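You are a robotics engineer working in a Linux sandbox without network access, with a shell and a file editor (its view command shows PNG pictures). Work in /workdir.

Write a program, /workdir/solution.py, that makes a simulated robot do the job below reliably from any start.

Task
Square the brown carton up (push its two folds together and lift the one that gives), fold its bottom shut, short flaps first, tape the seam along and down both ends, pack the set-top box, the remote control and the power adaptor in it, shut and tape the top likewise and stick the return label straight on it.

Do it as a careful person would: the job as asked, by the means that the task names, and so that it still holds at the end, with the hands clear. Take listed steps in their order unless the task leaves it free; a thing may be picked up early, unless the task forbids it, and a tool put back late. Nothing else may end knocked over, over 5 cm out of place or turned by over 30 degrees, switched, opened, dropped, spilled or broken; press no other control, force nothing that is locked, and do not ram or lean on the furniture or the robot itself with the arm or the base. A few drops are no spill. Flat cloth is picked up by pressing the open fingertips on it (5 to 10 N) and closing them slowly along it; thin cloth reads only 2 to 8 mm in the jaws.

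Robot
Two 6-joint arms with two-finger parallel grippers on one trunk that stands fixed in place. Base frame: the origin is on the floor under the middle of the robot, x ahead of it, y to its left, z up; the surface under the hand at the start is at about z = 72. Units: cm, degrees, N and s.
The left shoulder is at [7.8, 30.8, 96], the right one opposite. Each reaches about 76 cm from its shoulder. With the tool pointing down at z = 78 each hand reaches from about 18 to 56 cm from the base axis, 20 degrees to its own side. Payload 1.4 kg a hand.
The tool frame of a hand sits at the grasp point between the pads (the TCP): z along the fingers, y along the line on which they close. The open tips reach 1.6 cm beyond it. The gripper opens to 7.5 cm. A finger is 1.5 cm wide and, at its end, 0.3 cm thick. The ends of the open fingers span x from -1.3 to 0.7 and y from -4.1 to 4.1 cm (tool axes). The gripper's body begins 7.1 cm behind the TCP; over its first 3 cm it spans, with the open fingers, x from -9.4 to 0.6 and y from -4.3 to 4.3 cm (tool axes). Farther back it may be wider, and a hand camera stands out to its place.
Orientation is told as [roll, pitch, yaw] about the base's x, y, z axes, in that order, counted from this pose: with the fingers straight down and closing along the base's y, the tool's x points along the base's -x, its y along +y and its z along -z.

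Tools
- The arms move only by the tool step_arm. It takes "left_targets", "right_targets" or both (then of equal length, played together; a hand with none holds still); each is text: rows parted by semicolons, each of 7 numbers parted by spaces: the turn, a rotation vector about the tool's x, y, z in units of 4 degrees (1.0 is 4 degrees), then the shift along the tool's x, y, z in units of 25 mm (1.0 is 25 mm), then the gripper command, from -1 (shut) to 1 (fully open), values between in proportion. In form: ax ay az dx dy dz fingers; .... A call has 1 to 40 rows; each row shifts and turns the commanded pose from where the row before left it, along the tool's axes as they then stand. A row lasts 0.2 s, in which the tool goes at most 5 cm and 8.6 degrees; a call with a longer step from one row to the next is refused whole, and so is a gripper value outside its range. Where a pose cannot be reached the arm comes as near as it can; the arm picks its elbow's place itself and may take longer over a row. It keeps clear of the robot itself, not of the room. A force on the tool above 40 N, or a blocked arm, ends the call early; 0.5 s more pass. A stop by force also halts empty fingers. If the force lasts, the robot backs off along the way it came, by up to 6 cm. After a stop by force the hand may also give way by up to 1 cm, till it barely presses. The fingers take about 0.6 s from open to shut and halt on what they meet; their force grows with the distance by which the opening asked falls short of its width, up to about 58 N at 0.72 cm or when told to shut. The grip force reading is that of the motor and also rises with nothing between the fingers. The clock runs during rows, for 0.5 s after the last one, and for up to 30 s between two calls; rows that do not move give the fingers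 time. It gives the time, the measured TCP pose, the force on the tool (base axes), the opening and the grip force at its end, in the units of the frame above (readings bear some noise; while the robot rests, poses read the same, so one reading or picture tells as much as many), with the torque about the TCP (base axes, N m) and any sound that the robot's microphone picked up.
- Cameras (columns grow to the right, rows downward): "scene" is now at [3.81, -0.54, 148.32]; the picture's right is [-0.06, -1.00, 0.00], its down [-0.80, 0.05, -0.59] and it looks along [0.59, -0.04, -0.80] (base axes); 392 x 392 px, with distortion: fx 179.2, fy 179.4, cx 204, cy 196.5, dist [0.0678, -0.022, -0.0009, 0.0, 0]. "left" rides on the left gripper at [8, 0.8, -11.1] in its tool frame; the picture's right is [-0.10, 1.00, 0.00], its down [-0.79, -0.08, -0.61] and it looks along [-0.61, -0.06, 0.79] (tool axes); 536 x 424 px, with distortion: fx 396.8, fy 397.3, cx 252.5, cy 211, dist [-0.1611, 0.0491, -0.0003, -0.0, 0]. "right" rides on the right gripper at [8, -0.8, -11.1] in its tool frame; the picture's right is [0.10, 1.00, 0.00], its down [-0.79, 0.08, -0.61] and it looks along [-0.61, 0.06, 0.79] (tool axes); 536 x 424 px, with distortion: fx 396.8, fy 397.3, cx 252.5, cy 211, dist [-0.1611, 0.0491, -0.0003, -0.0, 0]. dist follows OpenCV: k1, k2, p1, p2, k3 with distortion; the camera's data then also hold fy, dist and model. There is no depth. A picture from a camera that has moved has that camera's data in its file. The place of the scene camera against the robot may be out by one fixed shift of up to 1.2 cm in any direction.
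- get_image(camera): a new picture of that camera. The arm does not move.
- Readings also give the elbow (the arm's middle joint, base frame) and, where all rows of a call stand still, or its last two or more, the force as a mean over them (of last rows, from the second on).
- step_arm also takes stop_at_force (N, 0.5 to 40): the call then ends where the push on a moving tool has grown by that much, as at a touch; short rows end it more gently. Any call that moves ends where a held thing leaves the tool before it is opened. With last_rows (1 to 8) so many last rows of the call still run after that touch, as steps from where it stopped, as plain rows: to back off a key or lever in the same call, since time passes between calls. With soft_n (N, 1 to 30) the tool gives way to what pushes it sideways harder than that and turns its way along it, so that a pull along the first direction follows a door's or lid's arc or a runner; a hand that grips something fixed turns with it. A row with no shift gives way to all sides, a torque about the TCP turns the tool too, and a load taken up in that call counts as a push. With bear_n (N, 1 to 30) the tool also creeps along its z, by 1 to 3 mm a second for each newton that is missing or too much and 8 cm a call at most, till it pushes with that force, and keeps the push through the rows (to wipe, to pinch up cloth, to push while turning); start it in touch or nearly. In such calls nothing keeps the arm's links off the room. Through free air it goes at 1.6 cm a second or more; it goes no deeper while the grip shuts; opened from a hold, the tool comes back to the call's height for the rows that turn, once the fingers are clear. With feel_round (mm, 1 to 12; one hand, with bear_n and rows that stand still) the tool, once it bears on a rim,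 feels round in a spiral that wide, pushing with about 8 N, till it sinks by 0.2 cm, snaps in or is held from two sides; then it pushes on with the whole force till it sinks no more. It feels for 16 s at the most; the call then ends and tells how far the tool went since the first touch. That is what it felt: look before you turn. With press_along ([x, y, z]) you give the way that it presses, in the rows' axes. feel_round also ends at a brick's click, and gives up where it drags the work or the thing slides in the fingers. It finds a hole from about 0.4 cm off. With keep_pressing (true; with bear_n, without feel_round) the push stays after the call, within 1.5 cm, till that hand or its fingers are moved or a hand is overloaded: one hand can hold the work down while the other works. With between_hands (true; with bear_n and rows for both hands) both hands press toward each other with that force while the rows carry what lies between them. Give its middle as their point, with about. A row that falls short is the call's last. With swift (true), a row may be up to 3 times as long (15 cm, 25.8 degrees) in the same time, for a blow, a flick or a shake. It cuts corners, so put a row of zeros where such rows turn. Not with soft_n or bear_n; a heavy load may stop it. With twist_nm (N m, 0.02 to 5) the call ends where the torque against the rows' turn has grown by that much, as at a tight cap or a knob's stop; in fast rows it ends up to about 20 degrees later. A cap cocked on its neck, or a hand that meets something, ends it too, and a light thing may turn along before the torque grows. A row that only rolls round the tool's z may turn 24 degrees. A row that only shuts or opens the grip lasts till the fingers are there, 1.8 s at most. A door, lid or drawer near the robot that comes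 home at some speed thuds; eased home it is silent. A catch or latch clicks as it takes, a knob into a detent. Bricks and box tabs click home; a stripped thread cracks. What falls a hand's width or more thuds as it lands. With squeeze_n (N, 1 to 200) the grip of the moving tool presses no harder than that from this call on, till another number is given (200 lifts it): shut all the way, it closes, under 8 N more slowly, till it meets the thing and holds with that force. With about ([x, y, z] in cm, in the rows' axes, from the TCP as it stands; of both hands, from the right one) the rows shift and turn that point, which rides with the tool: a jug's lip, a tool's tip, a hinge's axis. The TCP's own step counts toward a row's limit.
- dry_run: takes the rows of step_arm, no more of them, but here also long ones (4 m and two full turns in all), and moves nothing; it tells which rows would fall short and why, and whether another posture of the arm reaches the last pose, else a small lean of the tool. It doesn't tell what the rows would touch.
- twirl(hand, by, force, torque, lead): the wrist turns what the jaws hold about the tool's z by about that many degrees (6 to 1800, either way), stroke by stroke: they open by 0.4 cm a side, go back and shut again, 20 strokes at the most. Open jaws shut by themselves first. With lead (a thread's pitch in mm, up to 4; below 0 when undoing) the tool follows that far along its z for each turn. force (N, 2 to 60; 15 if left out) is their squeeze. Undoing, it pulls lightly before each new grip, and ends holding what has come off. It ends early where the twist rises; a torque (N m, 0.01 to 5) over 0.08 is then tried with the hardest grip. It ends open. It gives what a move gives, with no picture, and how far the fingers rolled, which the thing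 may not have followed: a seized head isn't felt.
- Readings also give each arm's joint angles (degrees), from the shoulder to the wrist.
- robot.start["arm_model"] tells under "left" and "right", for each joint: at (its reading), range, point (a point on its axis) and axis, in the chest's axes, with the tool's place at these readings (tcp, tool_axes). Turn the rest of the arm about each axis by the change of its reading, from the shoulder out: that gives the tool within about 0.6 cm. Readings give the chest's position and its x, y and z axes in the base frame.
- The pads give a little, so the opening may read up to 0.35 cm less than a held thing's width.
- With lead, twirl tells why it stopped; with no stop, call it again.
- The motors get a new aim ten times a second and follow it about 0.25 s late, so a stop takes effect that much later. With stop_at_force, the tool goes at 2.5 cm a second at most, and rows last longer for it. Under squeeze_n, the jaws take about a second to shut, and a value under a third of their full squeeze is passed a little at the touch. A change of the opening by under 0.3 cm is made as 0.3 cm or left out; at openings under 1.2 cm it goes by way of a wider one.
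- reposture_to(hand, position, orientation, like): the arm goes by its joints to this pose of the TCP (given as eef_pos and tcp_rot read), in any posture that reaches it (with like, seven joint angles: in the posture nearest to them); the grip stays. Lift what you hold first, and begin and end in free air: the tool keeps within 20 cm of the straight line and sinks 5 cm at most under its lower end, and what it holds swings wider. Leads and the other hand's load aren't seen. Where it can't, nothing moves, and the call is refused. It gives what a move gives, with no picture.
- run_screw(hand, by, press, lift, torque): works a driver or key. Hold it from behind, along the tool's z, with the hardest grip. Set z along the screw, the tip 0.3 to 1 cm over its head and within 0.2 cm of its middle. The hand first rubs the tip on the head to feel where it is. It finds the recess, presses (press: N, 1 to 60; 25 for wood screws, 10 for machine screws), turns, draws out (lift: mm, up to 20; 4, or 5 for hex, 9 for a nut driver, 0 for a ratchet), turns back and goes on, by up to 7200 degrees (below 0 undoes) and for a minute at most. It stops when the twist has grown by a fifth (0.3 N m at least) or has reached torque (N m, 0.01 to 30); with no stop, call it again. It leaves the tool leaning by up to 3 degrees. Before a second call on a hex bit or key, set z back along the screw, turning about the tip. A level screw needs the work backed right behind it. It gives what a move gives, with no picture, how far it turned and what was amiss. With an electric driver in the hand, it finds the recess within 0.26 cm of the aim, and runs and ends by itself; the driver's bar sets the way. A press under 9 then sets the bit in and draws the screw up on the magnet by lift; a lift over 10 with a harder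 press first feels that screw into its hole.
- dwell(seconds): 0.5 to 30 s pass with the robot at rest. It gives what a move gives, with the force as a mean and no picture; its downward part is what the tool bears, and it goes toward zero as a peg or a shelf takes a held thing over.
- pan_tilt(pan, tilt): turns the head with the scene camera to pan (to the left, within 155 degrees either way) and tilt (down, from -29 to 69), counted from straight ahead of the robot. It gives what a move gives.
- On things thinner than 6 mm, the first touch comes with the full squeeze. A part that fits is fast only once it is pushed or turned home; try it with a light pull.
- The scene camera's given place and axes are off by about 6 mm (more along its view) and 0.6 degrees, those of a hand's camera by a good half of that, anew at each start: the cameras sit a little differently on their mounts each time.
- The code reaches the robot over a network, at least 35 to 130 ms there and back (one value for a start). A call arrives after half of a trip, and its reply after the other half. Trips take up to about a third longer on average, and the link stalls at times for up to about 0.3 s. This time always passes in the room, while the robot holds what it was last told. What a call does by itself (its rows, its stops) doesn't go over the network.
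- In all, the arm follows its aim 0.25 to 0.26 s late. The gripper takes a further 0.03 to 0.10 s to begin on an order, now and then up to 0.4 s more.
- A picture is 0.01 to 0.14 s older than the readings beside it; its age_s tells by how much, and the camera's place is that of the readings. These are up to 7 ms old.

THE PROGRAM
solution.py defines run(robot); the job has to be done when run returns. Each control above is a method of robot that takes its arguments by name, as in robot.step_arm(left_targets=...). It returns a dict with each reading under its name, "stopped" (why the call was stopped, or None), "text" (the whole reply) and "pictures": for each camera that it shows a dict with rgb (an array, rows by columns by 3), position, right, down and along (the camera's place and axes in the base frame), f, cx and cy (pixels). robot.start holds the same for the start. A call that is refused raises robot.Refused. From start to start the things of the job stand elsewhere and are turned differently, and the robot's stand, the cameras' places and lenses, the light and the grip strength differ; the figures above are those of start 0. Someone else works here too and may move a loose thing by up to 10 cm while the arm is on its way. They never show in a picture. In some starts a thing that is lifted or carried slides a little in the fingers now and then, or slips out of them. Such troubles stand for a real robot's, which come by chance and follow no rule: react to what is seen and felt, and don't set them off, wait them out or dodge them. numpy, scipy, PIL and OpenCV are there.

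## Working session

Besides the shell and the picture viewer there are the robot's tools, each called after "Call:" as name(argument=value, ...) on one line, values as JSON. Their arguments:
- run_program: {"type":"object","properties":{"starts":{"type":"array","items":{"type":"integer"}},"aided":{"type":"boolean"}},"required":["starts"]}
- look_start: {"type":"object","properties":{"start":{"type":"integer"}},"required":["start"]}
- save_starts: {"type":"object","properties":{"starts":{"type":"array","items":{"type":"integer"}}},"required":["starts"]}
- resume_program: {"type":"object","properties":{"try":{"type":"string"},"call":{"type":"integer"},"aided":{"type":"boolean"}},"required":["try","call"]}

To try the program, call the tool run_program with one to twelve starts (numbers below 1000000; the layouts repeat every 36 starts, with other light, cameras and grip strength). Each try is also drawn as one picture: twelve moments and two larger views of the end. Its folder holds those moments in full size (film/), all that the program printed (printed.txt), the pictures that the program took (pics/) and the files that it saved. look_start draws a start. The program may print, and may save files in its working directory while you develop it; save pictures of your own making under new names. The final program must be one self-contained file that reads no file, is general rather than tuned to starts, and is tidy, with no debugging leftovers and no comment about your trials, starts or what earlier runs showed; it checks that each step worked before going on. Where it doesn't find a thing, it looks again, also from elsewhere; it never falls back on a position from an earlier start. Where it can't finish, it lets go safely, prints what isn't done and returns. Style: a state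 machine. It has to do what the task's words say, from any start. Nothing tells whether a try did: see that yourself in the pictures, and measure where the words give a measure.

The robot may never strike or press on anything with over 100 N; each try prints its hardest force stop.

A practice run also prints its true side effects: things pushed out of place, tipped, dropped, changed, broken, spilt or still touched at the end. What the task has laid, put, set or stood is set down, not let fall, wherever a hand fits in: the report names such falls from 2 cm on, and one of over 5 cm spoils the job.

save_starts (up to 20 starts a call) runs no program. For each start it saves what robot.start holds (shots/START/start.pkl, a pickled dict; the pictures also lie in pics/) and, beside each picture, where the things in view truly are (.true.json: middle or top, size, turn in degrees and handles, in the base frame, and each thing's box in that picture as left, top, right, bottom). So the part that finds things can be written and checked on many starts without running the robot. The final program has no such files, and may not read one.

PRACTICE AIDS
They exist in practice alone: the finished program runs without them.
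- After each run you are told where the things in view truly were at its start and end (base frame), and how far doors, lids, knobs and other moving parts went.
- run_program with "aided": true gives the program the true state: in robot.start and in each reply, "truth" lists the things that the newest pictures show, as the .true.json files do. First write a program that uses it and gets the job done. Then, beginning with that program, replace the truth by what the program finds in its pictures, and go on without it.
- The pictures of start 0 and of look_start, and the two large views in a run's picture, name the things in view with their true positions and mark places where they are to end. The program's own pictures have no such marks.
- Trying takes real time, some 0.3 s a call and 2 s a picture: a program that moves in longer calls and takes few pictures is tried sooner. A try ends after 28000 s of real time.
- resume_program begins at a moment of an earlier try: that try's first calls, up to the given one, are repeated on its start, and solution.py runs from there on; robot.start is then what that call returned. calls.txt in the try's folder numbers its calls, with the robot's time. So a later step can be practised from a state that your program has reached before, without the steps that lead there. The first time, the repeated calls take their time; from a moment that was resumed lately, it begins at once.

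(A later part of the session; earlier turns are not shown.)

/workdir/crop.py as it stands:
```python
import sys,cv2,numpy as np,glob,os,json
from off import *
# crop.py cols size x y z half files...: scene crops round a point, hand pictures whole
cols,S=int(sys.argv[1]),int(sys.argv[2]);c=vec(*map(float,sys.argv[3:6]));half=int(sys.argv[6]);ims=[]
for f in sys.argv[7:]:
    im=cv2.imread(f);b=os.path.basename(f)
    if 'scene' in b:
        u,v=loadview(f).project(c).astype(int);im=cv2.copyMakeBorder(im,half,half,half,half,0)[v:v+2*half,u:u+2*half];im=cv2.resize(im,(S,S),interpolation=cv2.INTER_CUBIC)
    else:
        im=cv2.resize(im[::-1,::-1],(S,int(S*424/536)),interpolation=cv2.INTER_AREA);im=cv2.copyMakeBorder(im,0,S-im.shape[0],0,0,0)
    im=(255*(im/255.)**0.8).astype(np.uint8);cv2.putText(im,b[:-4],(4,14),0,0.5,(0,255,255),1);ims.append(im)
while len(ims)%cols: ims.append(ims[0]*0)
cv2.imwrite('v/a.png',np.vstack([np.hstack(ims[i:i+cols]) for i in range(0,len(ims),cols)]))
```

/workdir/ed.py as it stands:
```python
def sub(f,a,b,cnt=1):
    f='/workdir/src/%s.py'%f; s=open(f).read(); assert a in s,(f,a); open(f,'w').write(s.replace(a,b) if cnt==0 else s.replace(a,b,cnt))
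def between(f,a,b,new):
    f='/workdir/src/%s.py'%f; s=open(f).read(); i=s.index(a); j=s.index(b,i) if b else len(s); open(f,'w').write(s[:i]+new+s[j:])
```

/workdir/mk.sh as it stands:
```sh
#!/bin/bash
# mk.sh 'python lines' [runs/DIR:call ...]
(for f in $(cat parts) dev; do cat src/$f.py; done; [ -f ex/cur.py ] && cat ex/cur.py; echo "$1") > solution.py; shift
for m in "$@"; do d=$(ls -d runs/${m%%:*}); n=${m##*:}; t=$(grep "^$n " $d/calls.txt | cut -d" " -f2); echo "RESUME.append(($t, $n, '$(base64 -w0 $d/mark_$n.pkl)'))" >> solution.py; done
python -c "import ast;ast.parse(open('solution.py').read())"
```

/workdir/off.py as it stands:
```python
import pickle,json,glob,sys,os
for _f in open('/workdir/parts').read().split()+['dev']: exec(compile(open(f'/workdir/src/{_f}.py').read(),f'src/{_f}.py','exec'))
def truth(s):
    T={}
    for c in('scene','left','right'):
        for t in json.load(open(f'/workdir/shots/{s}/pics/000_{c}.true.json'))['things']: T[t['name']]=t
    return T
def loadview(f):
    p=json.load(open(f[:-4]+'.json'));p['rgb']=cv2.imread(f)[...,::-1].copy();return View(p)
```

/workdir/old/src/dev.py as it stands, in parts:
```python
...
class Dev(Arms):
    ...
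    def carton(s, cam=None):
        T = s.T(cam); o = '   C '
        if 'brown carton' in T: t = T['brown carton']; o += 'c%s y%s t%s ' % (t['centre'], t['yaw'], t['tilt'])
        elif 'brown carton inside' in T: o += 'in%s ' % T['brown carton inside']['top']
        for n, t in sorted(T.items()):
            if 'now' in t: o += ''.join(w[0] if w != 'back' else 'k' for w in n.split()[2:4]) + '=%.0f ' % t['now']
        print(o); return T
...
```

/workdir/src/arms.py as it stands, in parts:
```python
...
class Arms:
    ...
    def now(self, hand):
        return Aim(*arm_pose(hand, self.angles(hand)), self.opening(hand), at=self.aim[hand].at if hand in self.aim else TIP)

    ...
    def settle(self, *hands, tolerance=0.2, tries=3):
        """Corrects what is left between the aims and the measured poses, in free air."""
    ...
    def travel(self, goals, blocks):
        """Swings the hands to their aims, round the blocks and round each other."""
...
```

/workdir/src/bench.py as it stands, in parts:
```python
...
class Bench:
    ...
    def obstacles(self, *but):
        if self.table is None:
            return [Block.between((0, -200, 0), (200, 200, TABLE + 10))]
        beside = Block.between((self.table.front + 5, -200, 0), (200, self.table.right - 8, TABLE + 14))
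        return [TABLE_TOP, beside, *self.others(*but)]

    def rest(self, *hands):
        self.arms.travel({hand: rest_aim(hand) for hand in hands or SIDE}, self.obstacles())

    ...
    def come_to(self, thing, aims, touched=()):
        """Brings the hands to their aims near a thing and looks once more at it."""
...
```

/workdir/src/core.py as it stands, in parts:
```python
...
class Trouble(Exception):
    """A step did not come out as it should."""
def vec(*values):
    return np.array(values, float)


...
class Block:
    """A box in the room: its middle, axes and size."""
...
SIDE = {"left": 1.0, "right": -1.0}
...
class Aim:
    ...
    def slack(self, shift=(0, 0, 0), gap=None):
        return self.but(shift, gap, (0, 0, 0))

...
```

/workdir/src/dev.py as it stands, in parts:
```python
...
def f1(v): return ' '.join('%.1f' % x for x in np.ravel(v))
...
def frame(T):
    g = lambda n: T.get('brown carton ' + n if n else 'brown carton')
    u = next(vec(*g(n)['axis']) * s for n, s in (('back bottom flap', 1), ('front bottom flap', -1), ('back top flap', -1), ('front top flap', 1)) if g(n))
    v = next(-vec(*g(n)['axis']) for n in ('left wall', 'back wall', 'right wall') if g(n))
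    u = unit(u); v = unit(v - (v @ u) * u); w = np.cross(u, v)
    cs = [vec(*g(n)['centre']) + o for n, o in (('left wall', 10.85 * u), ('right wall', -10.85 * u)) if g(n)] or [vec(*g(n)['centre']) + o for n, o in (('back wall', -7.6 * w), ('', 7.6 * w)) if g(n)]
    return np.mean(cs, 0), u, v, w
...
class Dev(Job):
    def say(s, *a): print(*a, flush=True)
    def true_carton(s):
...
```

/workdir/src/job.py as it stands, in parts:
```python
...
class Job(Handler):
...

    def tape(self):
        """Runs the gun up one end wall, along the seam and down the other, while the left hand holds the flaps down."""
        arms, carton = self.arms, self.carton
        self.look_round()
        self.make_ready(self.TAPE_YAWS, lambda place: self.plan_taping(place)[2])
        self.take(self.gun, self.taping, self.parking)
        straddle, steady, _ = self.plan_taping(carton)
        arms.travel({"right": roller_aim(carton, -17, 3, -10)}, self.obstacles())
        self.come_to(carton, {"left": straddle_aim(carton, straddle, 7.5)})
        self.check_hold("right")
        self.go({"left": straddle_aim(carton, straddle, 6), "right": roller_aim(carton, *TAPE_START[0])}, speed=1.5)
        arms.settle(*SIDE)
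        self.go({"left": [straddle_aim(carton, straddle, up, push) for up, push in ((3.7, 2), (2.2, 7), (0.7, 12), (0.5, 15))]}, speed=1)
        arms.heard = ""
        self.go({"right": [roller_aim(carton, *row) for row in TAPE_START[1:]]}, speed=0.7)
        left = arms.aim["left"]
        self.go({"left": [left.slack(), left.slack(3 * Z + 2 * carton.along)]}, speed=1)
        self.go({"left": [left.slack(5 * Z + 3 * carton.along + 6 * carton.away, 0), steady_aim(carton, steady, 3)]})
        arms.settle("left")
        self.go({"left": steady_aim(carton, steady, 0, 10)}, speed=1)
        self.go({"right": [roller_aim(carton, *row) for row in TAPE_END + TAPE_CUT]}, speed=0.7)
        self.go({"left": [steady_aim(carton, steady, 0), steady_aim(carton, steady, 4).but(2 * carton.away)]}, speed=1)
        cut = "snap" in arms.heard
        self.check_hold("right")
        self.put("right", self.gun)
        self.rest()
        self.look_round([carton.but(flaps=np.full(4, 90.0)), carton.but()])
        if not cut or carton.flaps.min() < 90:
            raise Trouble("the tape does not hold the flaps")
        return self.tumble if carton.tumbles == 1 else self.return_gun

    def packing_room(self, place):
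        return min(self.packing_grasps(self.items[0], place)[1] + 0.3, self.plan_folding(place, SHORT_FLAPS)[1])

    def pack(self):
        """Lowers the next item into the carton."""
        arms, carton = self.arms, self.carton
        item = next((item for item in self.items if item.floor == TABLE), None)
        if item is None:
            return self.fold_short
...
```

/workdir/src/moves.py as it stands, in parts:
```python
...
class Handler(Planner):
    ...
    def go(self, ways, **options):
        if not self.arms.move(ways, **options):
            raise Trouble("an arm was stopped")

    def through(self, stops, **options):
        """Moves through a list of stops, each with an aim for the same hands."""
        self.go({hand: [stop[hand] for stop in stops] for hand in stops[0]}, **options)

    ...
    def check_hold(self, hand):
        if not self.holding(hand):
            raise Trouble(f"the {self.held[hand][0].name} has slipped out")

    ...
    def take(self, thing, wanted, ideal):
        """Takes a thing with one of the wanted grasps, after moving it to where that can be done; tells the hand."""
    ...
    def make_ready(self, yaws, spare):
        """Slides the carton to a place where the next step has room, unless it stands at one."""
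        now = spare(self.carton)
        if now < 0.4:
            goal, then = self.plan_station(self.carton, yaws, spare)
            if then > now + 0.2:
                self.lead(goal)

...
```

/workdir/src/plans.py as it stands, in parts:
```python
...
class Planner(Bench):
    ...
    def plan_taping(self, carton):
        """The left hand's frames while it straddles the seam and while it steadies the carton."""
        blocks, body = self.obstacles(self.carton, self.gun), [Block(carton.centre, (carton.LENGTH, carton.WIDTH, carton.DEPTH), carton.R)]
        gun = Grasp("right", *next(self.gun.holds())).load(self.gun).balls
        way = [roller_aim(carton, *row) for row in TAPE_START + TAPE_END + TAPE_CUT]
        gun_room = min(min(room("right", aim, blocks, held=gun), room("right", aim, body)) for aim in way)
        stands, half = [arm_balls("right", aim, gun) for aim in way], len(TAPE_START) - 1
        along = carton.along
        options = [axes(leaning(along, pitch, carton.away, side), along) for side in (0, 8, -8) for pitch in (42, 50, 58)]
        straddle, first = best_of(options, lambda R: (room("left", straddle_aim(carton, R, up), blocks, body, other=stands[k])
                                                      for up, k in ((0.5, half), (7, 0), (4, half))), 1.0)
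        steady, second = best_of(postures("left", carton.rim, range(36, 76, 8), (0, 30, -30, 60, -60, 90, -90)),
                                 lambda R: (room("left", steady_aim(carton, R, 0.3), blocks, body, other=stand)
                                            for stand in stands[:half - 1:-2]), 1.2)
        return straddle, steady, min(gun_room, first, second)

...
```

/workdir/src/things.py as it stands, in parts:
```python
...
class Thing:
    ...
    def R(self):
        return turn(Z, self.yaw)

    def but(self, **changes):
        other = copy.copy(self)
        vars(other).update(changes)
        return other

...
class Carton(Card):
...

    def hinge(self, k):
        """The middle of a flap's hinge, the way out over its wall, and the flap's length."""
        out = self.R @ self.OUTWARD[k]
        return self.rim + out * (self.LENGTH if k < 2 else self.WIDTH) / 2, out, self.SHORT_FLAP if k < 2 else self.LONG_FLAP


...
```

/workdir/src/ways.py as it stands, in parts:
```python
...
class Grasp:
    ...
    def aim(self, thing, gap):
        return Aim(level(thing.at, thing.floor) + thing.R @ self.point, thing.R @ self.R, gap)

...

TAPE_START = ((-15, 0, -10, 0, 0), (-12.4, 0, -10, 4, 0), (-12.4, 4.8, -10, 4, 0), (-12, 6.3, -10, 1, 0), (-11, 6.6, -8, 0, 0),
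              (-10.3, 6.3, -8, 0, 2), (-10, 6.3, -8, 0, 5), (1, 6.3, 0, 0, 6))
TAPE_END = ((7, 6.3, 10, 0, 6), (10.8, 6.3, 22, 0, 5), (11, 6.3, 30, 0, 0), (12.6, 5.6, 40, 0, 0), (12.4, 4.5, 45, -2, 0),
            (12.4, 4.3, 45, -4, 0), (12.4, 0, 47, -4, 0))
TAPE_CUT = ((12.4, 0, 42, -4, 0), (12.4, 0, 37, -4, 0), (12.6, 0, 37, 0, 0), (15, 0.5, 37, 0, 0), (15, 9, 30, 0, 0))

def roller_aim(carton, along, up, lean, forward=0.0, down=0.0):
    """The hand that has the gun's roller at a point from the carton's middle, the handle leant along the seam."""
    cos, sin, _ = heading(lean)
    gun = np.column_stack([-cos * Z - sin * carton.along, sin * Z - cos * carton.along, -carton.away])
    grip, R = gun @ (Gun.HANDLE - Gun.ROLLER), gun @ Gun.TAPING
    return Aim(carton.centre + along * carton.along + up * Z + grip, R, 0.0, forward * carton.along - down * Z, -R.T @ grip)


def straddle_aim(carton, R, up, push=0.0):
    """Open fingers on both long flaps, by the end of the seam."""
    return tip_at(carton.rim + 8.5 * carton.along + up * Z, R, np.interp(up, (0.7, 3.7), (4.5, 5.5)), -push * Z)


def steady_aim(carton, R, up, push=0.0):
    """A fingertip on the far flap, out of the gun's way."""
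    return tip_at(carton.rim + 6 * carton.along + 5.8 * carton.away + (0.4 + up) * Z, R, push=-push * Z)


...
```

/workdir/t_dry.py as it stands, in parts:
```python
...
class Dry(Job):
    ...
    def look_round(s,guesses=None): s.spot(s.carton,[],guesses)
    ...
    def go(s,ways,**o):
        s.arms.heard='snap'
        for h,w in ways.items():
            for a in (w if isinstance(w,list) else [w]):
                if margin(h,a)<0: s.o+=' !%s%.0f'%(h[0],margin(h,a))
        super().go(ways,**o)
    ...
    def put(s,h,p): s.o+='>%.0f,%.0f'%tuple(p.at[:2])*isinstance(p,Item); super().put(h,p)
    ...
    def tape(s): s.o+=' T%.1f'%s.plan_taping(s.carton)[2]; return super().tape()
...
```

View /workdir/v/a.png

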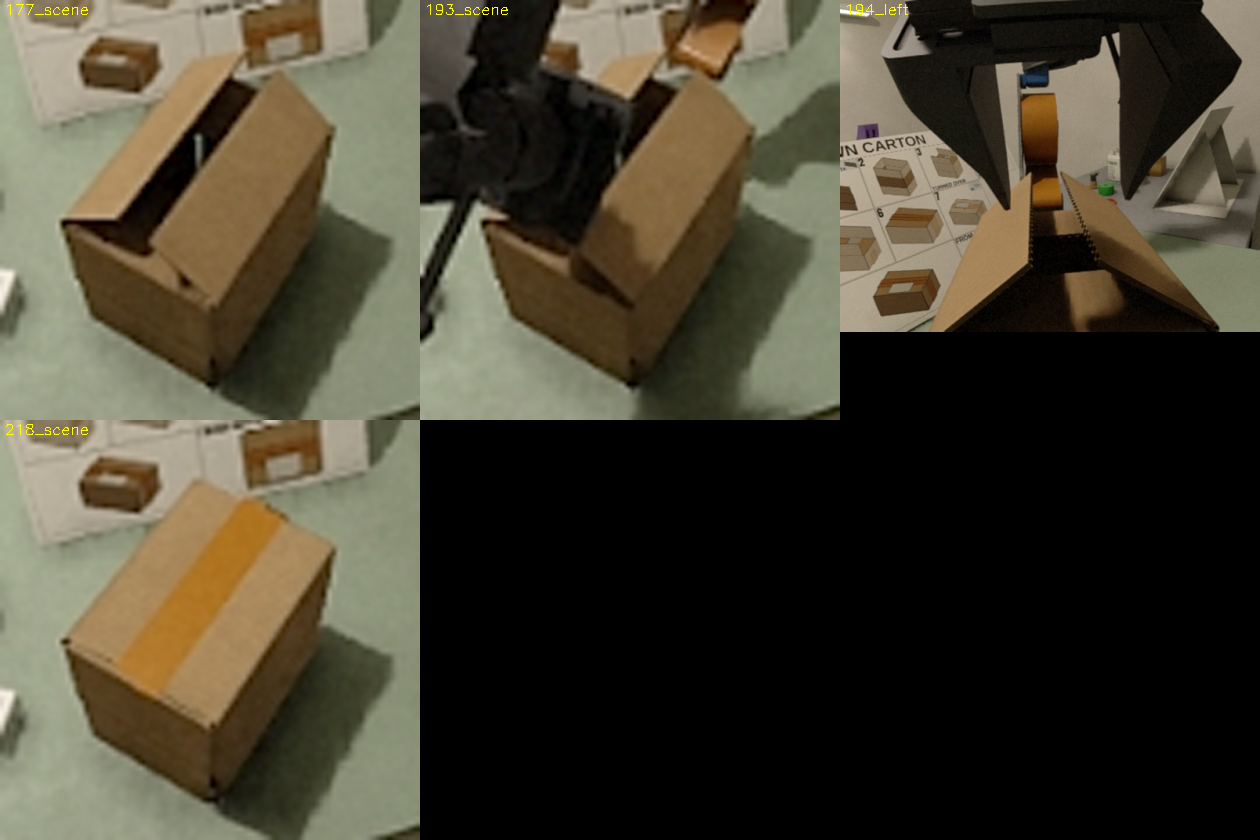

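```bash
cd /workdir && ls -lt ex | head -12; cat ex/t5.py | cut -c1-260; grep -n "^def " ex/lib.py | cut -c1-120
```

```text
total 104
-rw-r--r-- 1 agent agent  1111 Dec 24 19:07 d1.py
-rw-r--r-- 1 agent agent  1875 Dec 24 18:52 c1.py
-rw-r--r-- 1 agent agent   708 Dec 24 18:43 k2.py
-rw-r--r-- 1 agent agent  1451 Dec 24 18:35 k1.py
-rw-r--r-- 1 agent agent  1114 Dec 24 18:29 l1.py
-rw-r--r-- 1 agent agent   106 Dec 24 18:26 t5.py
-rw-r--r-- 1 agent agent 15010 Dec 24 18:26 lib.py
-rw-r--r-- 1 agent agent   727 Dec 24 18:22 t4.py
-rw-r--r-- 1 agent agent  1557 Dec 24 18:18 t3.py
-rw-r--r-- 1 agent agent   983 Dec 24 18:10 t2.py
-rw-r--r-- 1 agent agent   856 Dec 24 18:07 t1.py
def run(robot):
    d = Dev(robot)
    tumble(d, 3.0, 4.5, 5.2, 7.6, (44, -15), 92, 7); d.mark('upright')
1:def lw(d):
4:def square(d):
33:def tipup(d, near, height, far, tall, to):
46:def standing(d):
49:def shortflaps(d, hold=20):
68:def longflaps(d, hold=20):
90:def gun_grip(P, yaw, flip, ga=-5.0, dz=-0.3, gap=None):
93:def gun_aim(p, t, th, push=(0, 0, 0), ga=-5.0, dz=-0.3):
97:def gunstate(d, cam=None, tag=''):
103:def park(d, to=(47, -52), yaw=50):
109:def takegun(d):
114:def pose(d, cam='scene'):
117:def stylus(hand, points, out, tau, least=8):
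126:def carry(d, to, psi, z=86, top=94.5):
140:def flaphand(hinge, out, R, a, off=0.0, F=0, reach=1.8):
146:def longhands(c, t, a, off=0.0, F=0, rim=4.8):
150:def lean(out, tau, back, rho):
152:def longflaps(d, hold=20):
167:def holdflaps(d, c, t, at=8.5, rim=5.0, F=15, pitch=42):
173:def roll(d, way, cam=None):
180:def things(d):
185:def lead(d, spots, F=4, top=97):
202:def tumble(d, near, height, far, beyond, to, psi, F=4):
210:def putgun(d, at=(49, -50), yaw=42):
```

```bash
cd /workdir && sed -n '86,102p;167,179p' ex/lib.py | cut -c1-280; cat ex/t2.py ex/t3.py | cut -c1-330
```

```text
    d.robot.dwell(seconds=hold); d.view('left'); d.view('right'); d.view('scene')
    d.move(*[[h.but(0 * Z), h.but(4 * Z), h.but(10 * Z)] for h in hands(90)], speed=1); state(d, 'scene')
ROLLER = vec(14.15, -5.1, 0)
GRASP = axes(-Z + math.tan(math.radians(15)) * X, X); GUN_LOAD = (5.0, GRASP.T @ vec(6.5, 1.8, 0.3))
def gun_grip(P, yaw, flip, ga=-5.0, dz=-0.3, gap=None):
    G = turn(Z, yaw)
    return Aim(vec(P[0], P[1], 74.9) + G @ vec(ga, -1.7, dz), G @ (GRASP if flip else DOWN), gap)
def gun_aim(p, t, th, push=(0, 0, 0), ga=-5.0, dz=-0.3):
    th = math.radians(th); a = -(Z * math.cos(th) + t * math.sin(th)); b = -(t * math.cos(th) - Z * math.sin(th))
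    G = np.column_stack([a, b, np.cross(a, b)]); R = G @ GRASP; o = G @ (vec(ga, -1.7, dz) - ROLLER)
    return Aim(p + o, R, None, push, at=-R.T @ o)
def gunstate(d, cam=None, tag=''):
    T = d.T(cam); n = d.now('right'); a = d.aim['right']; r = n.p + n.R @ a.at; o = ''
    if 'blue tape gun' in T:
        g = T['blue tape gun']; o = 'inhand c[%s] h[%s]' % (f1(n.R.T @ (g['centre'] - n.p)), f1(n.R.T @ (g['handles'][0] - n.p)) if 'handles' in g else '')
    print(tag, 'rol[%s] e[%s] r[%s] F[%s] o%.2f m%.0f' % (f1(r), f1(r - a.p - a.R @ a.at), f1(rotvec(n.R @ a.R.T)), f1(d.force('right')), d.opening('right'), margin('right', a)), o, [t for k, t in T.items() if 'tape' in k and 'gun' not in k])
    return T
def holdflaps(d, c, t, at=8.5, rim=5.0, F=15, pitch=42):
    R = axes(lean(t, pitch, t, 0), t); p = c + at * t + rim * Z
    d.swing(left=tip_at(p + 10 * Z + 5 * t, R, 5.5)); d.move(tip_at(p + 6 * Z, R, 5.5)); d.settle('left')
    for z, f, g in ((3.5, 2, 5.5), (2, 7, 5), (0.5, 12, 4.5), (0.3, F, 4.5)):
        d.move(tip_at(p + z * Z, R, g, push=-f * Z), speed=1); pass
    state(d, tag=f1(d.now('left').tip - p))
def roll(d, way, cam=None):
    c, t, n = d.mem['pose']
    for s, z, th, F in way:
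        d.move(right=gun_aim(c + s * t + z * Z, t, th, push=F[0] * t + F[1] * Z), speed=0.7)
        a = d.aim['right']; h = d.now('right'); r = h.p + h.R @ a.at - c
        state(d, tag='%s,%s: rol[%s] F[%s]' % (s, z, f1((r @ t, r @ n, r[2])), f1((d.force('right') @ t, d.force('right')[2]))))
    if cam: d.view(cam)
def run(robot):
    d = Dev(robot); c, t, n = d.mem['pose']
    roll(d, ((-13.5, 0.5, -15, (0, 0)), (-12.4, 0.5, -15, (4, 0)), (-12.4, 4, -15, (4, 0)), (-12.4, 6, -15, (1, 0)), (-12, 7.5, -12, (0, 0))), 'left')
    roll(d, ((-9.5, 7, -8, (0, 0)), (-9, 6.3, -8, (0, -5)), (-3, 6.3, 0, (0, -6)), (3, 6.3, 0, (0, -6))), 'left'); d.mark('half')
    a = d.aim['left']; d.move([a.but(push=(0, 0, 0)), a.but(4 * Z + 3 * t, push=(0, 0, 0))], speed=1); state(d, 'left')
    d.move(a.but(4 * Z + 22 * t, push=(0, 0, 0), gap=7.5)); state(d, 'left'); d.mark('free')
    roll(d, ((6, 6.3, 0, (0, -6)), (10, 6.3, 0, (0, -6))), 'left'); d.view('scene'); d.mark('end')
    roll(d, ((10, 6.3, 0, (0, 0)), (13, 6.3, 20, (0, 0)), (13, 6.3, 45, (0, 0))), 'left')
    roll(d, ((12.6, 4, 50, (0, 0)), (12.4, 1, 55, (0, 0))), 'left')
    roll(d, ((12.4, 1, 40, (0, 0)), (12.4, 1, 30, (0, 0)), (13, 1, 20, (0, 0)), (14, 1, 10, (0, 0))), 'left')
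    roll(d, ((14, 12, 10, (0, 0)),), 'left'); d.view('scene')
def run(robot):
    d = Dev(robot)
    d.move(d.aim['left'].but(12 * Y), d.aim['right'].but(-12 * Y))
    carry(d, (45, -15), 130)
    d.swing(Aim((30, 35, 97), DOWN), Aim((30, -40, 97), DOWN))
    park(d, (49, -50), 42); takegun(d)
    c, t, n = pose(d); d.mem['pose'] = (c, t, n)
    d.swing(right=gun_aim(c - 18 * t + 6 * Z, t, -10)); d.settle('right'); gunstate(d, 'scene'); d.mark('gun')
    holdflaps(d, c, t); d.view('left'); d.mark('hold')
    roll(d, ((-14, 0, -10, (0, 0)), (-12.4, 0, -10, (4, 0)), (-12.4, 4.8, -10, (4, 0)), (-12.0, 6.3, -10, (1, 0)), (-11, 6.6, -8, (0, 0)), (-10.3, 6.3, -8, (0, -2)), (-10, 6.3, -8, (0, -5)), (1, 6.3, 0, (0, -6))), 'left'); d.mark('half')
    a = d.aim['left']; d.move([a.but(push=(0, 0, 0)), a.but(3 * Z + 2 * t, push=(0, 0, 0))], speed=1)
    H = tip_at(c + 6 * t + 5.8 * n + 5.2 * Z, turn(Z, -102) @ turn(Y, -68) @ turn(Z, 65) @ DOWN, 0)
    d.move([a.but(5 * Z + 3 * t + 6 * n, gap=0, push=(0, 0, 0)), H.but(3 * Z)]); d.settle('left'); d.move(H.but(push=-10 * Z), speed=1); d.show('left'); state(d, 'scene'); d.view('left'); d.mark('side')
    roll(d, ((7, 6.3, 10, (0, -6)), (10.8, 6.3, 22, (0, -5)), (11, 6.3, 30, (0, 0)), (12.6, 5.6, 40, (0, 0)), (12.4, 4.5, 45, (-2, 0))), 'scene')
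    roll(d, ((12.4, 4.3, 45, (-4, 0)), (12.4, 0, 47, (-4, 0))), 'scene'); d.view('left'); d.show('left'); d.mark('wall')
    roll(d, ((12.4, 0, 38, (-4, 0)), (12.6, 0, 30, (-4, 0)), (13, 0, 20, (-4, 0)), (13.5, 0, 10, (-3, 0))), 'left')
    roll(d, ((15, 0, 10, (0, 0)), (15, 12, 10, (0, 0)),), 'left'); d.view('scene')
```

```bash
cd /workdir && python - <<'E'
from ed import *
sub('job','''self.go({"right": [roller_aim(carton, *row) for row in TAPE_START[1:]]}, speed=0.7)''','''self.through([{"right": roller_aim(carton, *row)} for row in TAPE_START[1:]], speed=0.7)''')
sub('job','''self.go({"right": [roller_aim(carton, *row) for row in TAPE_END + TAPE_CUT]}, speed=0.7)''','''self.through([{"right": roller_aim(carton, *row)} for row in TAPE_END + TAPE_CUT], speed=0.7)''')
E
cat > ex/cur.py <<'E'
def _tilt(s):
    T = s.arms.robot.T; o = ''
    try: c, u, v, w = frame(T); c = c + s.gauge
    except Exception: c = s.carton.centre; o = '? '
    t, n = s.carton.along, s.carton.away; M = np.array([t, n, Z]); h = s.arms.now('right')
    o += 'rol[%s] c[%s]' % (f1(M @ (h.point - c)), f1(M @ (c - s.carton.centre)))
    g = T.get('blue tape gun')
    if g: o += ' gc[%s]' % f1(h.R.T @ (vec(*g['centre']) + s.gauge - h.p)) + (' h[%s]' % f1(h.R.T @ (vec(*g['handles'][0]) + s.gauge - h.p)) if 'handles' in g else '')
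    return o + ' F[%s]' % f1(M @ s.arms.reply['right_force'])
Dev.tilt = _tilt
E
./mk.sh "STOP_AT=[('fold_short',2),('fold_long',2),('tape',2),('tumble',1)]; TRACE=(); SLOW=('tape',)" 058_start14:146
```

```text
(no output)
```

Call:
resume_program(try="058_start14", call=146, aided=true)

```text
start 14: the program ran to its end; ended at 375 s after 75 calls; force stops 0; side effects: none; picture: runs/059_start14/film.png
truly, at the start (base frame, cm): brown carton middle [41.0, -13.4, 72.2], turned -88.0 degrees; set-top box middle [30.5, 11.8, 73.4], turned 117.0 degrees; brown carton inside top [36.8, -13.5, 79.8], turned -88.0 degrees; remote control middle [44.9, 20.1, 73.0], turned 17.0 degrees; power adaptor middle [47.5, 6.9, 73.5], turned 150.0 degrees; return label middle [62.3, 10.9, 79.5], turned -73.0 degrees; brown carton front bottom flap middle [32.3, -13.7, 72.2], turned to 0.0 degrees (shut 90.0, open 0.0); brown carton left bottom flap middle [32.6, -10.2, 72.8], turned to 0.0 degrees (shut 90.0, open 0.0); brown carton left wall middle [40.8, -9.9, 72.8], turned to 2.0 degrees (shut 90.0, open 0.0); brown carton back bottom flap middle [32.9, -28.7, 73.1], turned to 0.0 degrees (shut 90.0, open 0.0); brown carton back wall middle [41.6, -28.4, 73.1], turned to 178.0 degrees (shut 90.0, open 0.0); brown carton front top flap middle [49.6, -13.0, 72.2], turned to 0.0 degrees (shut 90.0, open 0.0); brown carton left top flap middle [49.1, -9.5, 72.8], turned to 0.0 degrees (shut 90.0, open 0.0); brown carton back top flap middle [50.2, -28.0, 73.1], turned to 0.0 degrees (shut 90.0, open 0.0); blue tape gun middle [51.7, -46.1, 74.9], turned -2.0 degrees; label feeder middle [65.4, 11.8, 75.7], turned -73.0 degrees
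truly, at the end (base frame, cm): brown carton middle [41.3, -21.1, 84.4], turned -44.0 degrees; set-top box middle [30.5, 11.8, 73.4], turned 117.0 degrees; brown carton inside top [46.7, -15.6, 88.6], turned -44.0 degrees; remote control middle [44.9, 20.1, 73.0], turned 17.0 degrees; power adaptor middle [47.5, 6.9, 73.5], turned 150.0 degrees; return label middle [62.3, 10.9, 79.5], turned -73.0 degrees; blue tape gun middle [33.6, -52.1, 74.9], turned 28.0 degrees; brown carton front bottom flap middle [44.0, -18.4, 89.2], turned to 90.3 degrees (shut 90.0, open 0.0); brown carton front top flap middle [41.3, -21.1, 75.8], turned to 0.9 degrees (shut 90.0, open 0.0); brown carton right bottom flap middle [52.2, -20.9, 88.8], turned to 90.0 degrees (shut 90.0, open 0.0); brown carton right wall middle [54.9, -23.6, 84.4], turned to 87.8 degrees (shut 90.0, open 0.0); brown carton left bottom flap middle [41.5, -10.7, 88.8], turned to 90.0 degrees (shut 90.0, open 0.0)
truly, parts that move: brown carton front bottom flap turns from 90 (shut) to 0 (open) degrees: 0 at the start, 0 to 90.3 on the way, 90.3 at the end; brown carton left bottom flap turns from 90 (shut) to 0 (open) degrees: 0 at the start, 0 to 90.1 on the way, 90 at the end; brown carton left wall turns from 90 (shut) to 0 (open) degrees: 2 at the start, 2 to 89.7 on the way, 87.8 at the end; brown carton back bottom flap turns from 90 (shut) to 0 (open) degrees: 0 at the start, 0 to 90.3 on the way, 90.3 at the end; brown carton back wall turns from 90 (shut) to 0 (open) degrees: 178 at the start, 90.3 to 178 on the way, 92.2 at the end; brown carton front top flap turns from 90 (shut) to 0 (open) degrees: 0 at the start, 0 to 1.1 on the way, 0.9 at the end; brown carton left top flap turns from 90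 (shut) to 0 (open) degrees: 0 at the start, 0 to 1.1 on the way, 1.1 at the end; brown carton back top flap turns from 90 (shut) to 0 (open) degrees: 0 at the start, 0 to 1.1 on the way, 1.1 at the end
    rol[-12.4 0.4 0.1] c[-0.4 -0.4 -0.0] gc[5.2 -2.0 0.6] h[-3.8 -0.3 -2.0] F[-11.9 2.9 -4.3]
  #173 heard: rip
    rol[-12.4 0.4 4.3] c[-0.4 -0.4 -0.0] gc[5.2 -1.9 0.5] h[-3.8 -0.3 -2.2] F[-3.4 -0.5 -7.5]
  #175 heard: rip
    rol[-11.8 0.2 6.0] c[-0.4 -0.4 -0.0] gc[5.2 -1.7 0.5] h[-3.8 -0.1 -2.1] F[-1.7 1.3 -5.2]
    rol[-11.1 0.4 6.4] c[-0.4 -0.4 -0.0] gc[5.3 -1.6 0.6] h[-3.7 -0.1 -2.1] F[-5.9 3.4 -1.4]
    rol[-10.3 0.3 6.2] c[-0.4 -0.4 -0.0] gc[5.3 -1.6 0.5] h[-3.8 -0.1 -2.1] F[-7.2 2.9 0.9]
    rol[-10.3 0.3 6.1] c[-0.4 -0.4 -0.0] gc[5.1 -1.5 0.5] h[-3.9 -0.0 -2.1] F[-4.6 1.5 2.3]
  #183 heard: rip, rip, rip
    rol[0.6 0.2 6.1] c[-0.4 -0.4 -0.0] gc[5.1 -1.6 0.5] h[-3.9 0.0 -2.2] F[-1.8 2.3 5.4]
  #188 heard: rip, rip
    rol[6.7 0.1 6.2] c[-0.4 -0.4 -0.0] gc[5.1 -1.6 0.5] h[-3.8 0.1 -2.1] F[-1.7 1.8 1.2]
  #190 heard: rip, rip
    rol[10.7 -0.2 6.3] c[-0.4 -0.4 -0.0] gc[5.2 -1.5 0.4] h[-3.8 0.2 -2.2] F[-0.7 -0.9 3.6]
    rol[11.5 0.4 6.8] c[-0.4 -0.4 -0.0] gc[5.2 -1.3 0.5] h[-3.8 0.4 -2.1] F[-0.4 -0.6 -3.8]
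    rol[12.7 0.1 6.4] c[-0.4 -0.4 -0.0] gc[5.2 -1.4 0.5] h[-3.8 0.3 -2.2] F[-2.5 -1.7 -1.7]
    rol[11.9 -0.0 5.6] c[-0.4 -0.4 -0.0] gc[5.1 -1.3 0.5] h[-3.9 0.3 -2.2] F[1.1 0.1 0.6]
    rol[11.6 -0.1 5.7] c[-0.4 -0.4 -0.0] gc[4.9 -1.2 0.4] h[-4.0 0.5 -2.3] F[2.5 0.9 0.0]
  #200 heard: rip
    rol[12.2 -1.2 1.1] c[-1.3 0.3 -0.0] gc[5.0 -1.3 0.6] h[-3.9 0.4 -2.3] F[2.0 0.3 -0.8]
    rol[12.2 -1.1 0.9] c[-1.3 0.3 -0.0] gc[5.0 -1.2 0.6] h[-4.0 0.4 -2.2] F[5.0 1.6 -4.5]
  #204 heard: snap
    rol[12.2 -1.0 0.9] c[-1.3 0.3 -0.0] gc[5.1 -1.2 0.5] h[-3.9 0.5 -2.2] F[5.0 2.1 -5.4]
    rol[13.5 -0.6 0.6] c[-1.3 0.3 -0.0] gc[5.3 -1.4 0.5] h[-3.7 0.4 -2.0] F[0.5 1.9 -3.4]
    rol[16.4 -0.2 0.8] c[-1.3 0.3 -0.0] gc[5.2 -1.3 0.6] h[-3.7 0.4 -2.1] F[-3.8 -5.1 -5.4]
    rol[16.3 -0.2 9.5] c[-1.3 0.3 -0.0] gc[5.2 -1.1 0.4] h[-3.8 0.6 -2.2] F[1.0 -0.4 -7.9]
146 tape: T1 @46,-16,136 e[-0.5 0.6 0.0 0.5] w88/86 f90,90,90,-
```

```bash
cd /workdir && python - <<'E'
from ed import *
between('ways','TAPE_START = ','def roller_aim','''TAPE_UP = ((-15, -0.8, -10, 0, 0), (-12.6, -0.8, -10, 1, 0), (-12.4, -0.8, -10, 4.5, 0), (-12.4, 4.8, -10, 4, 0), (-12, 6.4, -10, 1, 0))
TAPE_ON = ((-11, 6.7, -8, 0, 0), (-10.3, 6.3, -8, 0, 2), (-10, 6.3, -8, 0, 5), (1, 6.3, 0, 0, 6))
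TAPE_DOWN = ((7, 6.3, 10, 0, 6), (10.8, 6.3, 22, 0, 5), (11.4, 6.4, 28, 0, 0), (13.2, 6, 38, 0, 0), (13.4, 3.3, 46, 0, 0),
             (12.4, 3.3, 47, -3, 0), (12.4, 3, 47, -4.5, 1), (12.4, -1, 48, -4.5, 2))
TAPE_CUT = ((12.4, -1, 41, -4, 1), (12.4, -1, 35, -4, 1), (12.6, -1, 29, -4, 1), (13, -1, 21, -4, 1))
TAPE_OFF = ((13.5, -0.5, 32, 0, 0), (15.5, 0, 34, 0, 0), (15.5, 9, 30, 0, 0))


''')
sub('plans','''        way = [roller_aim(carton, *row) for row in TAPE_START + TAPE_END + TAPE_CUT]''','''        way = [roller_aim(carton, *row) for row in TAPE_UP + TAPE_ON + TAPE_DOWN + TAPE_OFF]''')
sub('plans','''len(TAPE_START) - 1''','''len(TAPE_UP + TAPE_ON) - 1''')
between('job','    def tape(self):','    def packing_room','''    def tape(self):
        """Runs the gun up one end wall, along the seam and down the other, while the left hand holds the flaps down."""
        arms, carton = self.arms, self.carton
        self.look_round()
        self.make_ready(self.TAPE_YAWS, lambda place: self.plan_taping(place)[2])
        self.take(self.gun, self.taping, self.parking)
        straddle, steady, _ = self.plan_taping(carton)

        def roll(*rows):
            arms.heard = ""
            self.through([{"right": roller_aim(carton, *row)} for row in rows], speed=0.7, hold=2)
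            self.check_hold("right")
            return arms.heard

        arms.travel({"right": roller_aim(carton, -17, 3, -10)}, self.obstacles())
        self.come_to(carton, {"left": straddle_aim(carton, straddle, 7.5)})
        self.go({"left": straddle_aim(carton, straddle, 6), "right": roller_aim(carton, *TAPE_UP[0])}, speed=1.5)
        arms.settle(*SIDE)
        self.go({"left": [straddle_aim(carton, straddle, up, push) for up, push in ((3.7, 2), (2.2, 7), (0.7, 12), (0.5, 15))]}, speed=1)
        if "rip" not in roll(*TAPE_UP[1:]):
            raise Trouble("the tape has not stuck to the end wall")
        roll(*TAPE_ON)
        left = arms.aim["left"]
        self.go({"left": [left.slack(), left.slack(3 * Z + 2 * carton.along, 0)]}, speed=1)
        arms.travel({"left": steady_aim(carton, steady, 3)}, self.obstacles(carton) + [carton.body()])
        arms.settle("left")
        self.go({"left": steady_aim(carton, steady, 0, 15)}, speed=1)
        roll(*TAPE_DOWN)
        cut = any("snap" in roll(row) for row in TAPE_CUT)
        roll(*TAPE_OFF)
        self.go({"left": [steady_aim(carton, steady, 0), steady_aim(carton, steady, 4).but(2 * carton.away)]}, speed=1)
        self.put("right", self.gun)
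        self.rest()
        self.look_round([carton.but(flaps=np.full(4, 90.0)), carton.but()])
        if not cut or carton.flaps.min() < 90:
            raise Trouble("the tape does not hold the flaps")
        return self.tumble if carton.tumbles == 1 else self.return_gun

''')
sub('things','''    def hinge(self, k):''','''    def body(self):
        """The upright carton without its flaps."""
        return Block(self.centre, (self.LENGTH, self.WIDTH, self.DEPTH), self.R)

    def hinge(self, k):''')
sub('plans','''[Block(carton.centre, (carton.LENGTH, carton.WIDTH, carton.DEPTH), carton.R)]''','''[carton.body()]''')
E
sed -i "s/s.arms.heard='snap'/s.arms.heard='snap rip'/" t_dry.py
./mk.sh "STOP_AT=[('fold_short',2),('fold_long',2),('tape',2),('pack',1)]; TRACE=('tape',); SLOW=()" 058_start14:146
```

```text
(no output)
```

Call:
resume_program(try="058_start14", call=146, aided=true)

```text
start 14: the program ran to its end; ended at 470 s after 100 calls; force stops 0; side effects: none; picture: runs/060_start14/film.png
truly, at the start (base frame, cm): brown carton middle [41.0, -13.4, 72.2], turned -88.0 degrees; set-top box middle [30.5, 11.8, 73.4], turned 117.0 degrees; brown carton inside top [36.8, -13.5, 79.8], turned -88.0 degrees; remote control middle [44.9, 20.1, 73.0], turned 17.0 degrees; power adaptor middle [47.5, 6.9, 73.5], turned 150.0 degrees; return label middle [62.3, 10.9, 79.5], turned -73.0 degrees; brown carton front bottom flap middle [32.3, -13.7, 72.2], turned to 0.0 degrees (shut 90.0, open 0.0); brown carton left bottom flap middle [32.6, -10.2, 72.8], turned to 0.0 degrees (shut 90.0, open 0.0); brown carton left wall middle [40.8, -9.9, 72.8], turned to 2.0 degrees (shut 90.0, open 0.0); brown carton back bottom flap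 middle [32.9, -28.7, 73.1], turned to 0.0 degrees (shut 90.0, open 0.0); brown carton back wall middle [41.6, -28.4, 73.1], turned to 178.0 degrees (shut 90.0, open 0.0); brown carton front top flap middle [49.6, -13.0, 72.2], turned to 0.0 degrees (shut 90.0, open 0.0); brown carton left top flap middle [49.1, -9.5, 72.8], turned to 0.0 degrees (shut 90.0, open 0.0); brown carton back top flap middle [50.2, -28.0, 73.1], turned to 0.0 degrees (shut 90.0, open 0.0); blue tape gun middle [51.7, -46.1, 74.9], turned -2.0 degrees; label feeder middle [65.4, 11.8, 75.7], turned -73.0 degrees
truly, at the end (base frame, cm): brown carton middle [45.0, -15.0, 77.0], turned -88.0 degrees; set-top box middle [30.5, 11.8, 73.4], turned 117.0 degrees; brown carton inside top [37.3, -15.2, 72.8], turned -88.0 degrees; remote control middle [44.9, 20.1, 73.0], turned 17.0 degrees; power adaptor middle [47.5, 6.9, 73.5], turned 150.0 degrees; return label middle [62.3, 10.9, 79.5], turned -73.0 degrees; blue tape gun middle [33.6, -52.0, 74.9], turned 28.0 degrees; brown carton right top flap middle [37.7, -26.6, 85.2], turned to 0.4 degrees (shut 90.0, open 0.0); brown carton right wall middle [37.6, -26.7, 77.0], turned to 87.8 degrees (shut 90.0, open 0.0); brown carton back top flap middle [29.7, -16.0, 85.6], turned to 0.7 degrees (shut 90.0, open 0.0); brown carton right bottom flap middle [37.4, -22.9, 72.6], turned to 89.9 degrees (shut 90.0, open 0.0); brown carton back wall middle [29.6, -16.0, 77.0], turned to 92.2 degrees (shut 90.0, open 0.0); brown carton front top flap middle [44.9, -15.0, 85.6], turned to 0.6 degrees (shut 90.0, open 0.0)
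truly, parts that move: brown carton front bottom flap turns from 90 (shut) to 0 (open) degrees: 0 at the start, 0 to 90.3 on the way, 90.2 at the end; brown carton left bottom flap turns from 90 (shut) to 0 (open) degrees: 0 at the start, 0 to 90.1 on the way, 89.9 at the end; brown carton left wall turns from 90 (shut) to 0 (open) degrees: 2 at the start, 2 to 87.8 on the way, 87.8 at the end; brown carton back bottom flap turns from 90 (shut) to 0 (open) degrees: 0 at the start, 0 to 90.3 on the way, 90.1 at the end; brown carton back wall turns from 90 (shut) to 0 (open) degrees: 178 at the start, 92.2 to 178 on the way, 92.2 at the end; brown carton front top flap turns from 90 (shut) to 0 (open) degrees: 0 at the start, 0 to 1.5 on the way, 0.6 at the end; brown carton left top flap turns from 90 (shut) to 0 (open) degrees: 0 at the start, 0 to 1.5 on the way, 1.4 at the end; brown carton back top flap turns from 90 (shut) to 0 (open) degrees: 0 at the start, 0 to 1.1 on the way, 0.7 at the end
155 r z76.4 d[0.2 -0.3 0.2] P[0 0 0] F[-2 3 2] r1
157 r z73.0 d[0.0 0.1 0.0] P[0 0 0] F[-0 -1 2] r0
159 r z80.1 d[0.1 0.1 0.2] P[0 0 0] F[-0 -1 -6] r0
166 l z95.4 d[-0.1 0.1 0.1] P[-0 -0 -0] F[0 -1 3] r0 | r z102.9 d[0.4 0.7 1.0] P[-0 0 0] F[9 -4 -3] r1
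169 l z89.3 d[-0.7 0.6 -0.4] P[-0 -0 -15] F[-1 1 18] r2
  #170 heard: rip
170 r z108.6 d[-1.1 0.7 -0.0] P[-1 1 0] F[7 -4 -3] r3
  #171 heard: rip, rip, rip, rip
171 r z109.6 d[0.1 -0.7 -0.2] P[-0 0 -6] F[4 -0 3] r2
172 l z92.9 d[0.1 0.1 0.1] P[0 0 0] F[4 -6 0] r1
174 l z89.3 d[-0.6 1.1 -0.3] P[-0 -0 -15] F[3 -1 16] r3
  #175 heard: rip, rip, rip
  #176 heard: rip
176 r z98.3 d[-0.3 -1.1 0.2] P[3 -3 -2] F[-3 2 -2] r4
177 r z99.7 d[-0.1 -1.0 0.2] P[3 -3 -1] F[-1 6 -5] r3
  #178 heard: snap
178 r z100.9 d[-0.1 -0.9 0.3] P[3 -3 -1] F[-2 6 -5] r3
179 r z112.1 d[-0.0 -0.1 0.7] P[-0 0 0] F[-0 -0 -7] r1
180 l z93.1 d[-0.4 0.2 -0.5] P[-0 -0 -0] F[-8 4 -3] r1
182 r z74.6 d[-0.5 0.4 -0.4] P[0 0 0] F[-0 -0 -2] r2
185 r z73.1 d[0.2 0.0 0.4] P[0 0 0] F[-2 -1 -1] r1
187 r z80.1 d[0.1 0.2 0.1] P[0 0 0] F[1 0 -2] r1
146 tape: T1 @45,-15,133 e[-0.4 0.5 0.0 1.0] w88/87 f90,90,90,-
tumble: the carton has not turned over
189 tumble: ?
218 tumble: T2 @41,-15,93 e[4.1 1.1 2.8 2.6] w88/90 f-,0,1,1
232 tumble: T3 @36,-15,94 e[-0.2 0.9 0.2 2.1] w88/90 f-,0,1,1
```

```bash
cd /workdir && ls runs/060_start14/pics/*scene.png | tail -14 | xargs -n1 basename | tr '\n' ' '; rm -f v/a.png && python crop.py 4 320 43 -15 82 55 $(ls runs/060_start14/pics/*scene.png | tail -12)
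```

```text
187_scene.png 199_scene.png 227_scene.png 228_scene.png 233_scene.png 242_scene.png 245_scene.png 253_scene.png 257_scene.png 262_scene.png 270_scene.png 271_scene.png 275_scene.png 284_scene.png 
```

View /workdir/v/a.png

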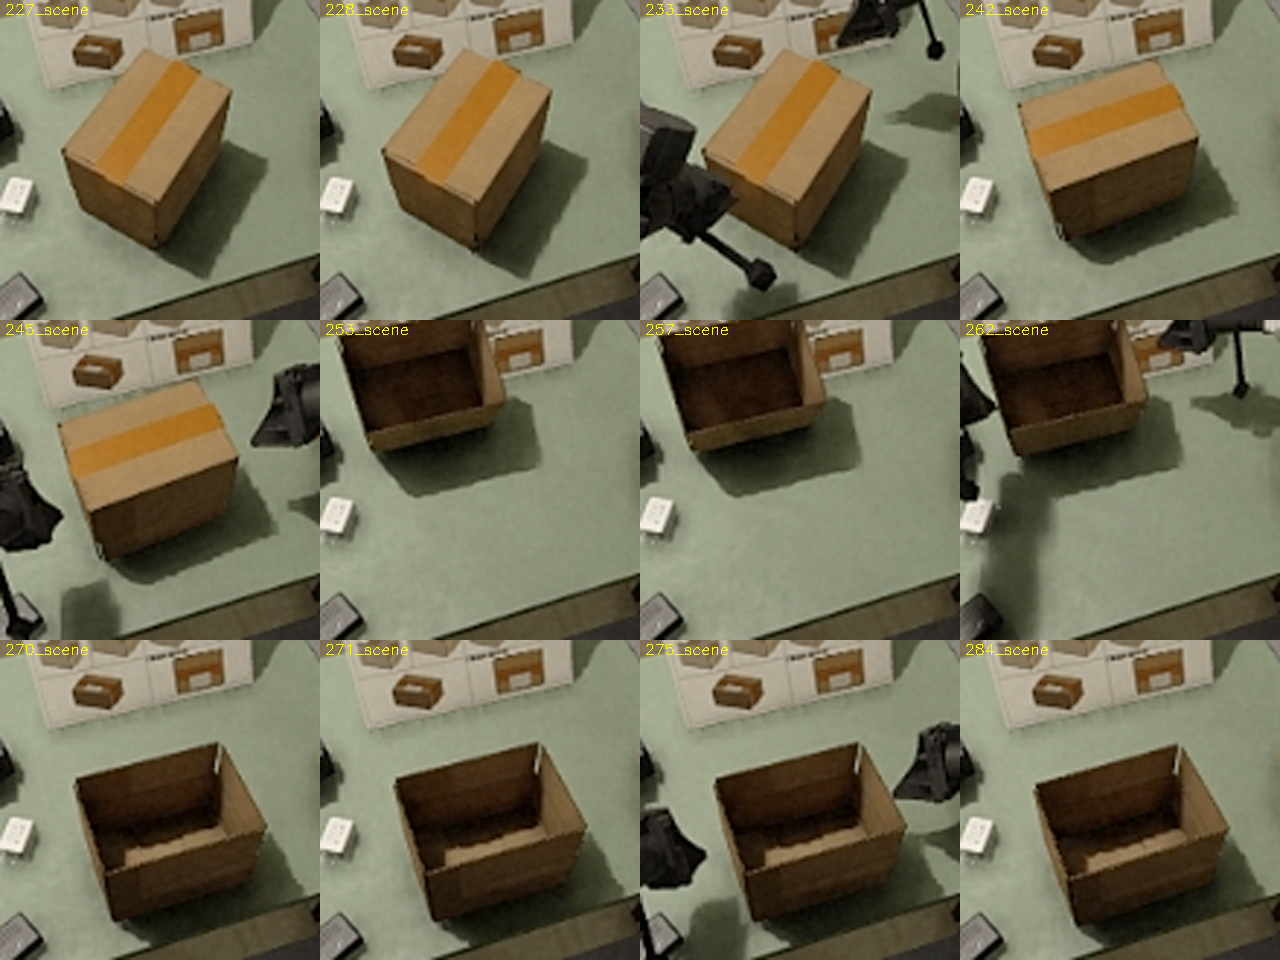

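```bash
cd /workdir && mv ex/cur.py ex/tape_trace.py && cat > ex/cur.py <<'E'
_lead = Dev.lead
def lead(s, g):
    s.say('lead', g.tumbles, f1(g.at[:2]), '%.0f' % g.yaw, 'from', s.carton.tumbles, f1(s.carton.at[:2]), '%.0f' % s.carton.yaw); _lead(s, g); s.say(' ->', s.true_carton())
Dev.lead = lead
E
./mk.sh "STOP_AT=[('tumble',2),('pack',1)]; TRACE=(); SLOW=('tumble',)" 060_start14:189
```

```text
(no output)
```

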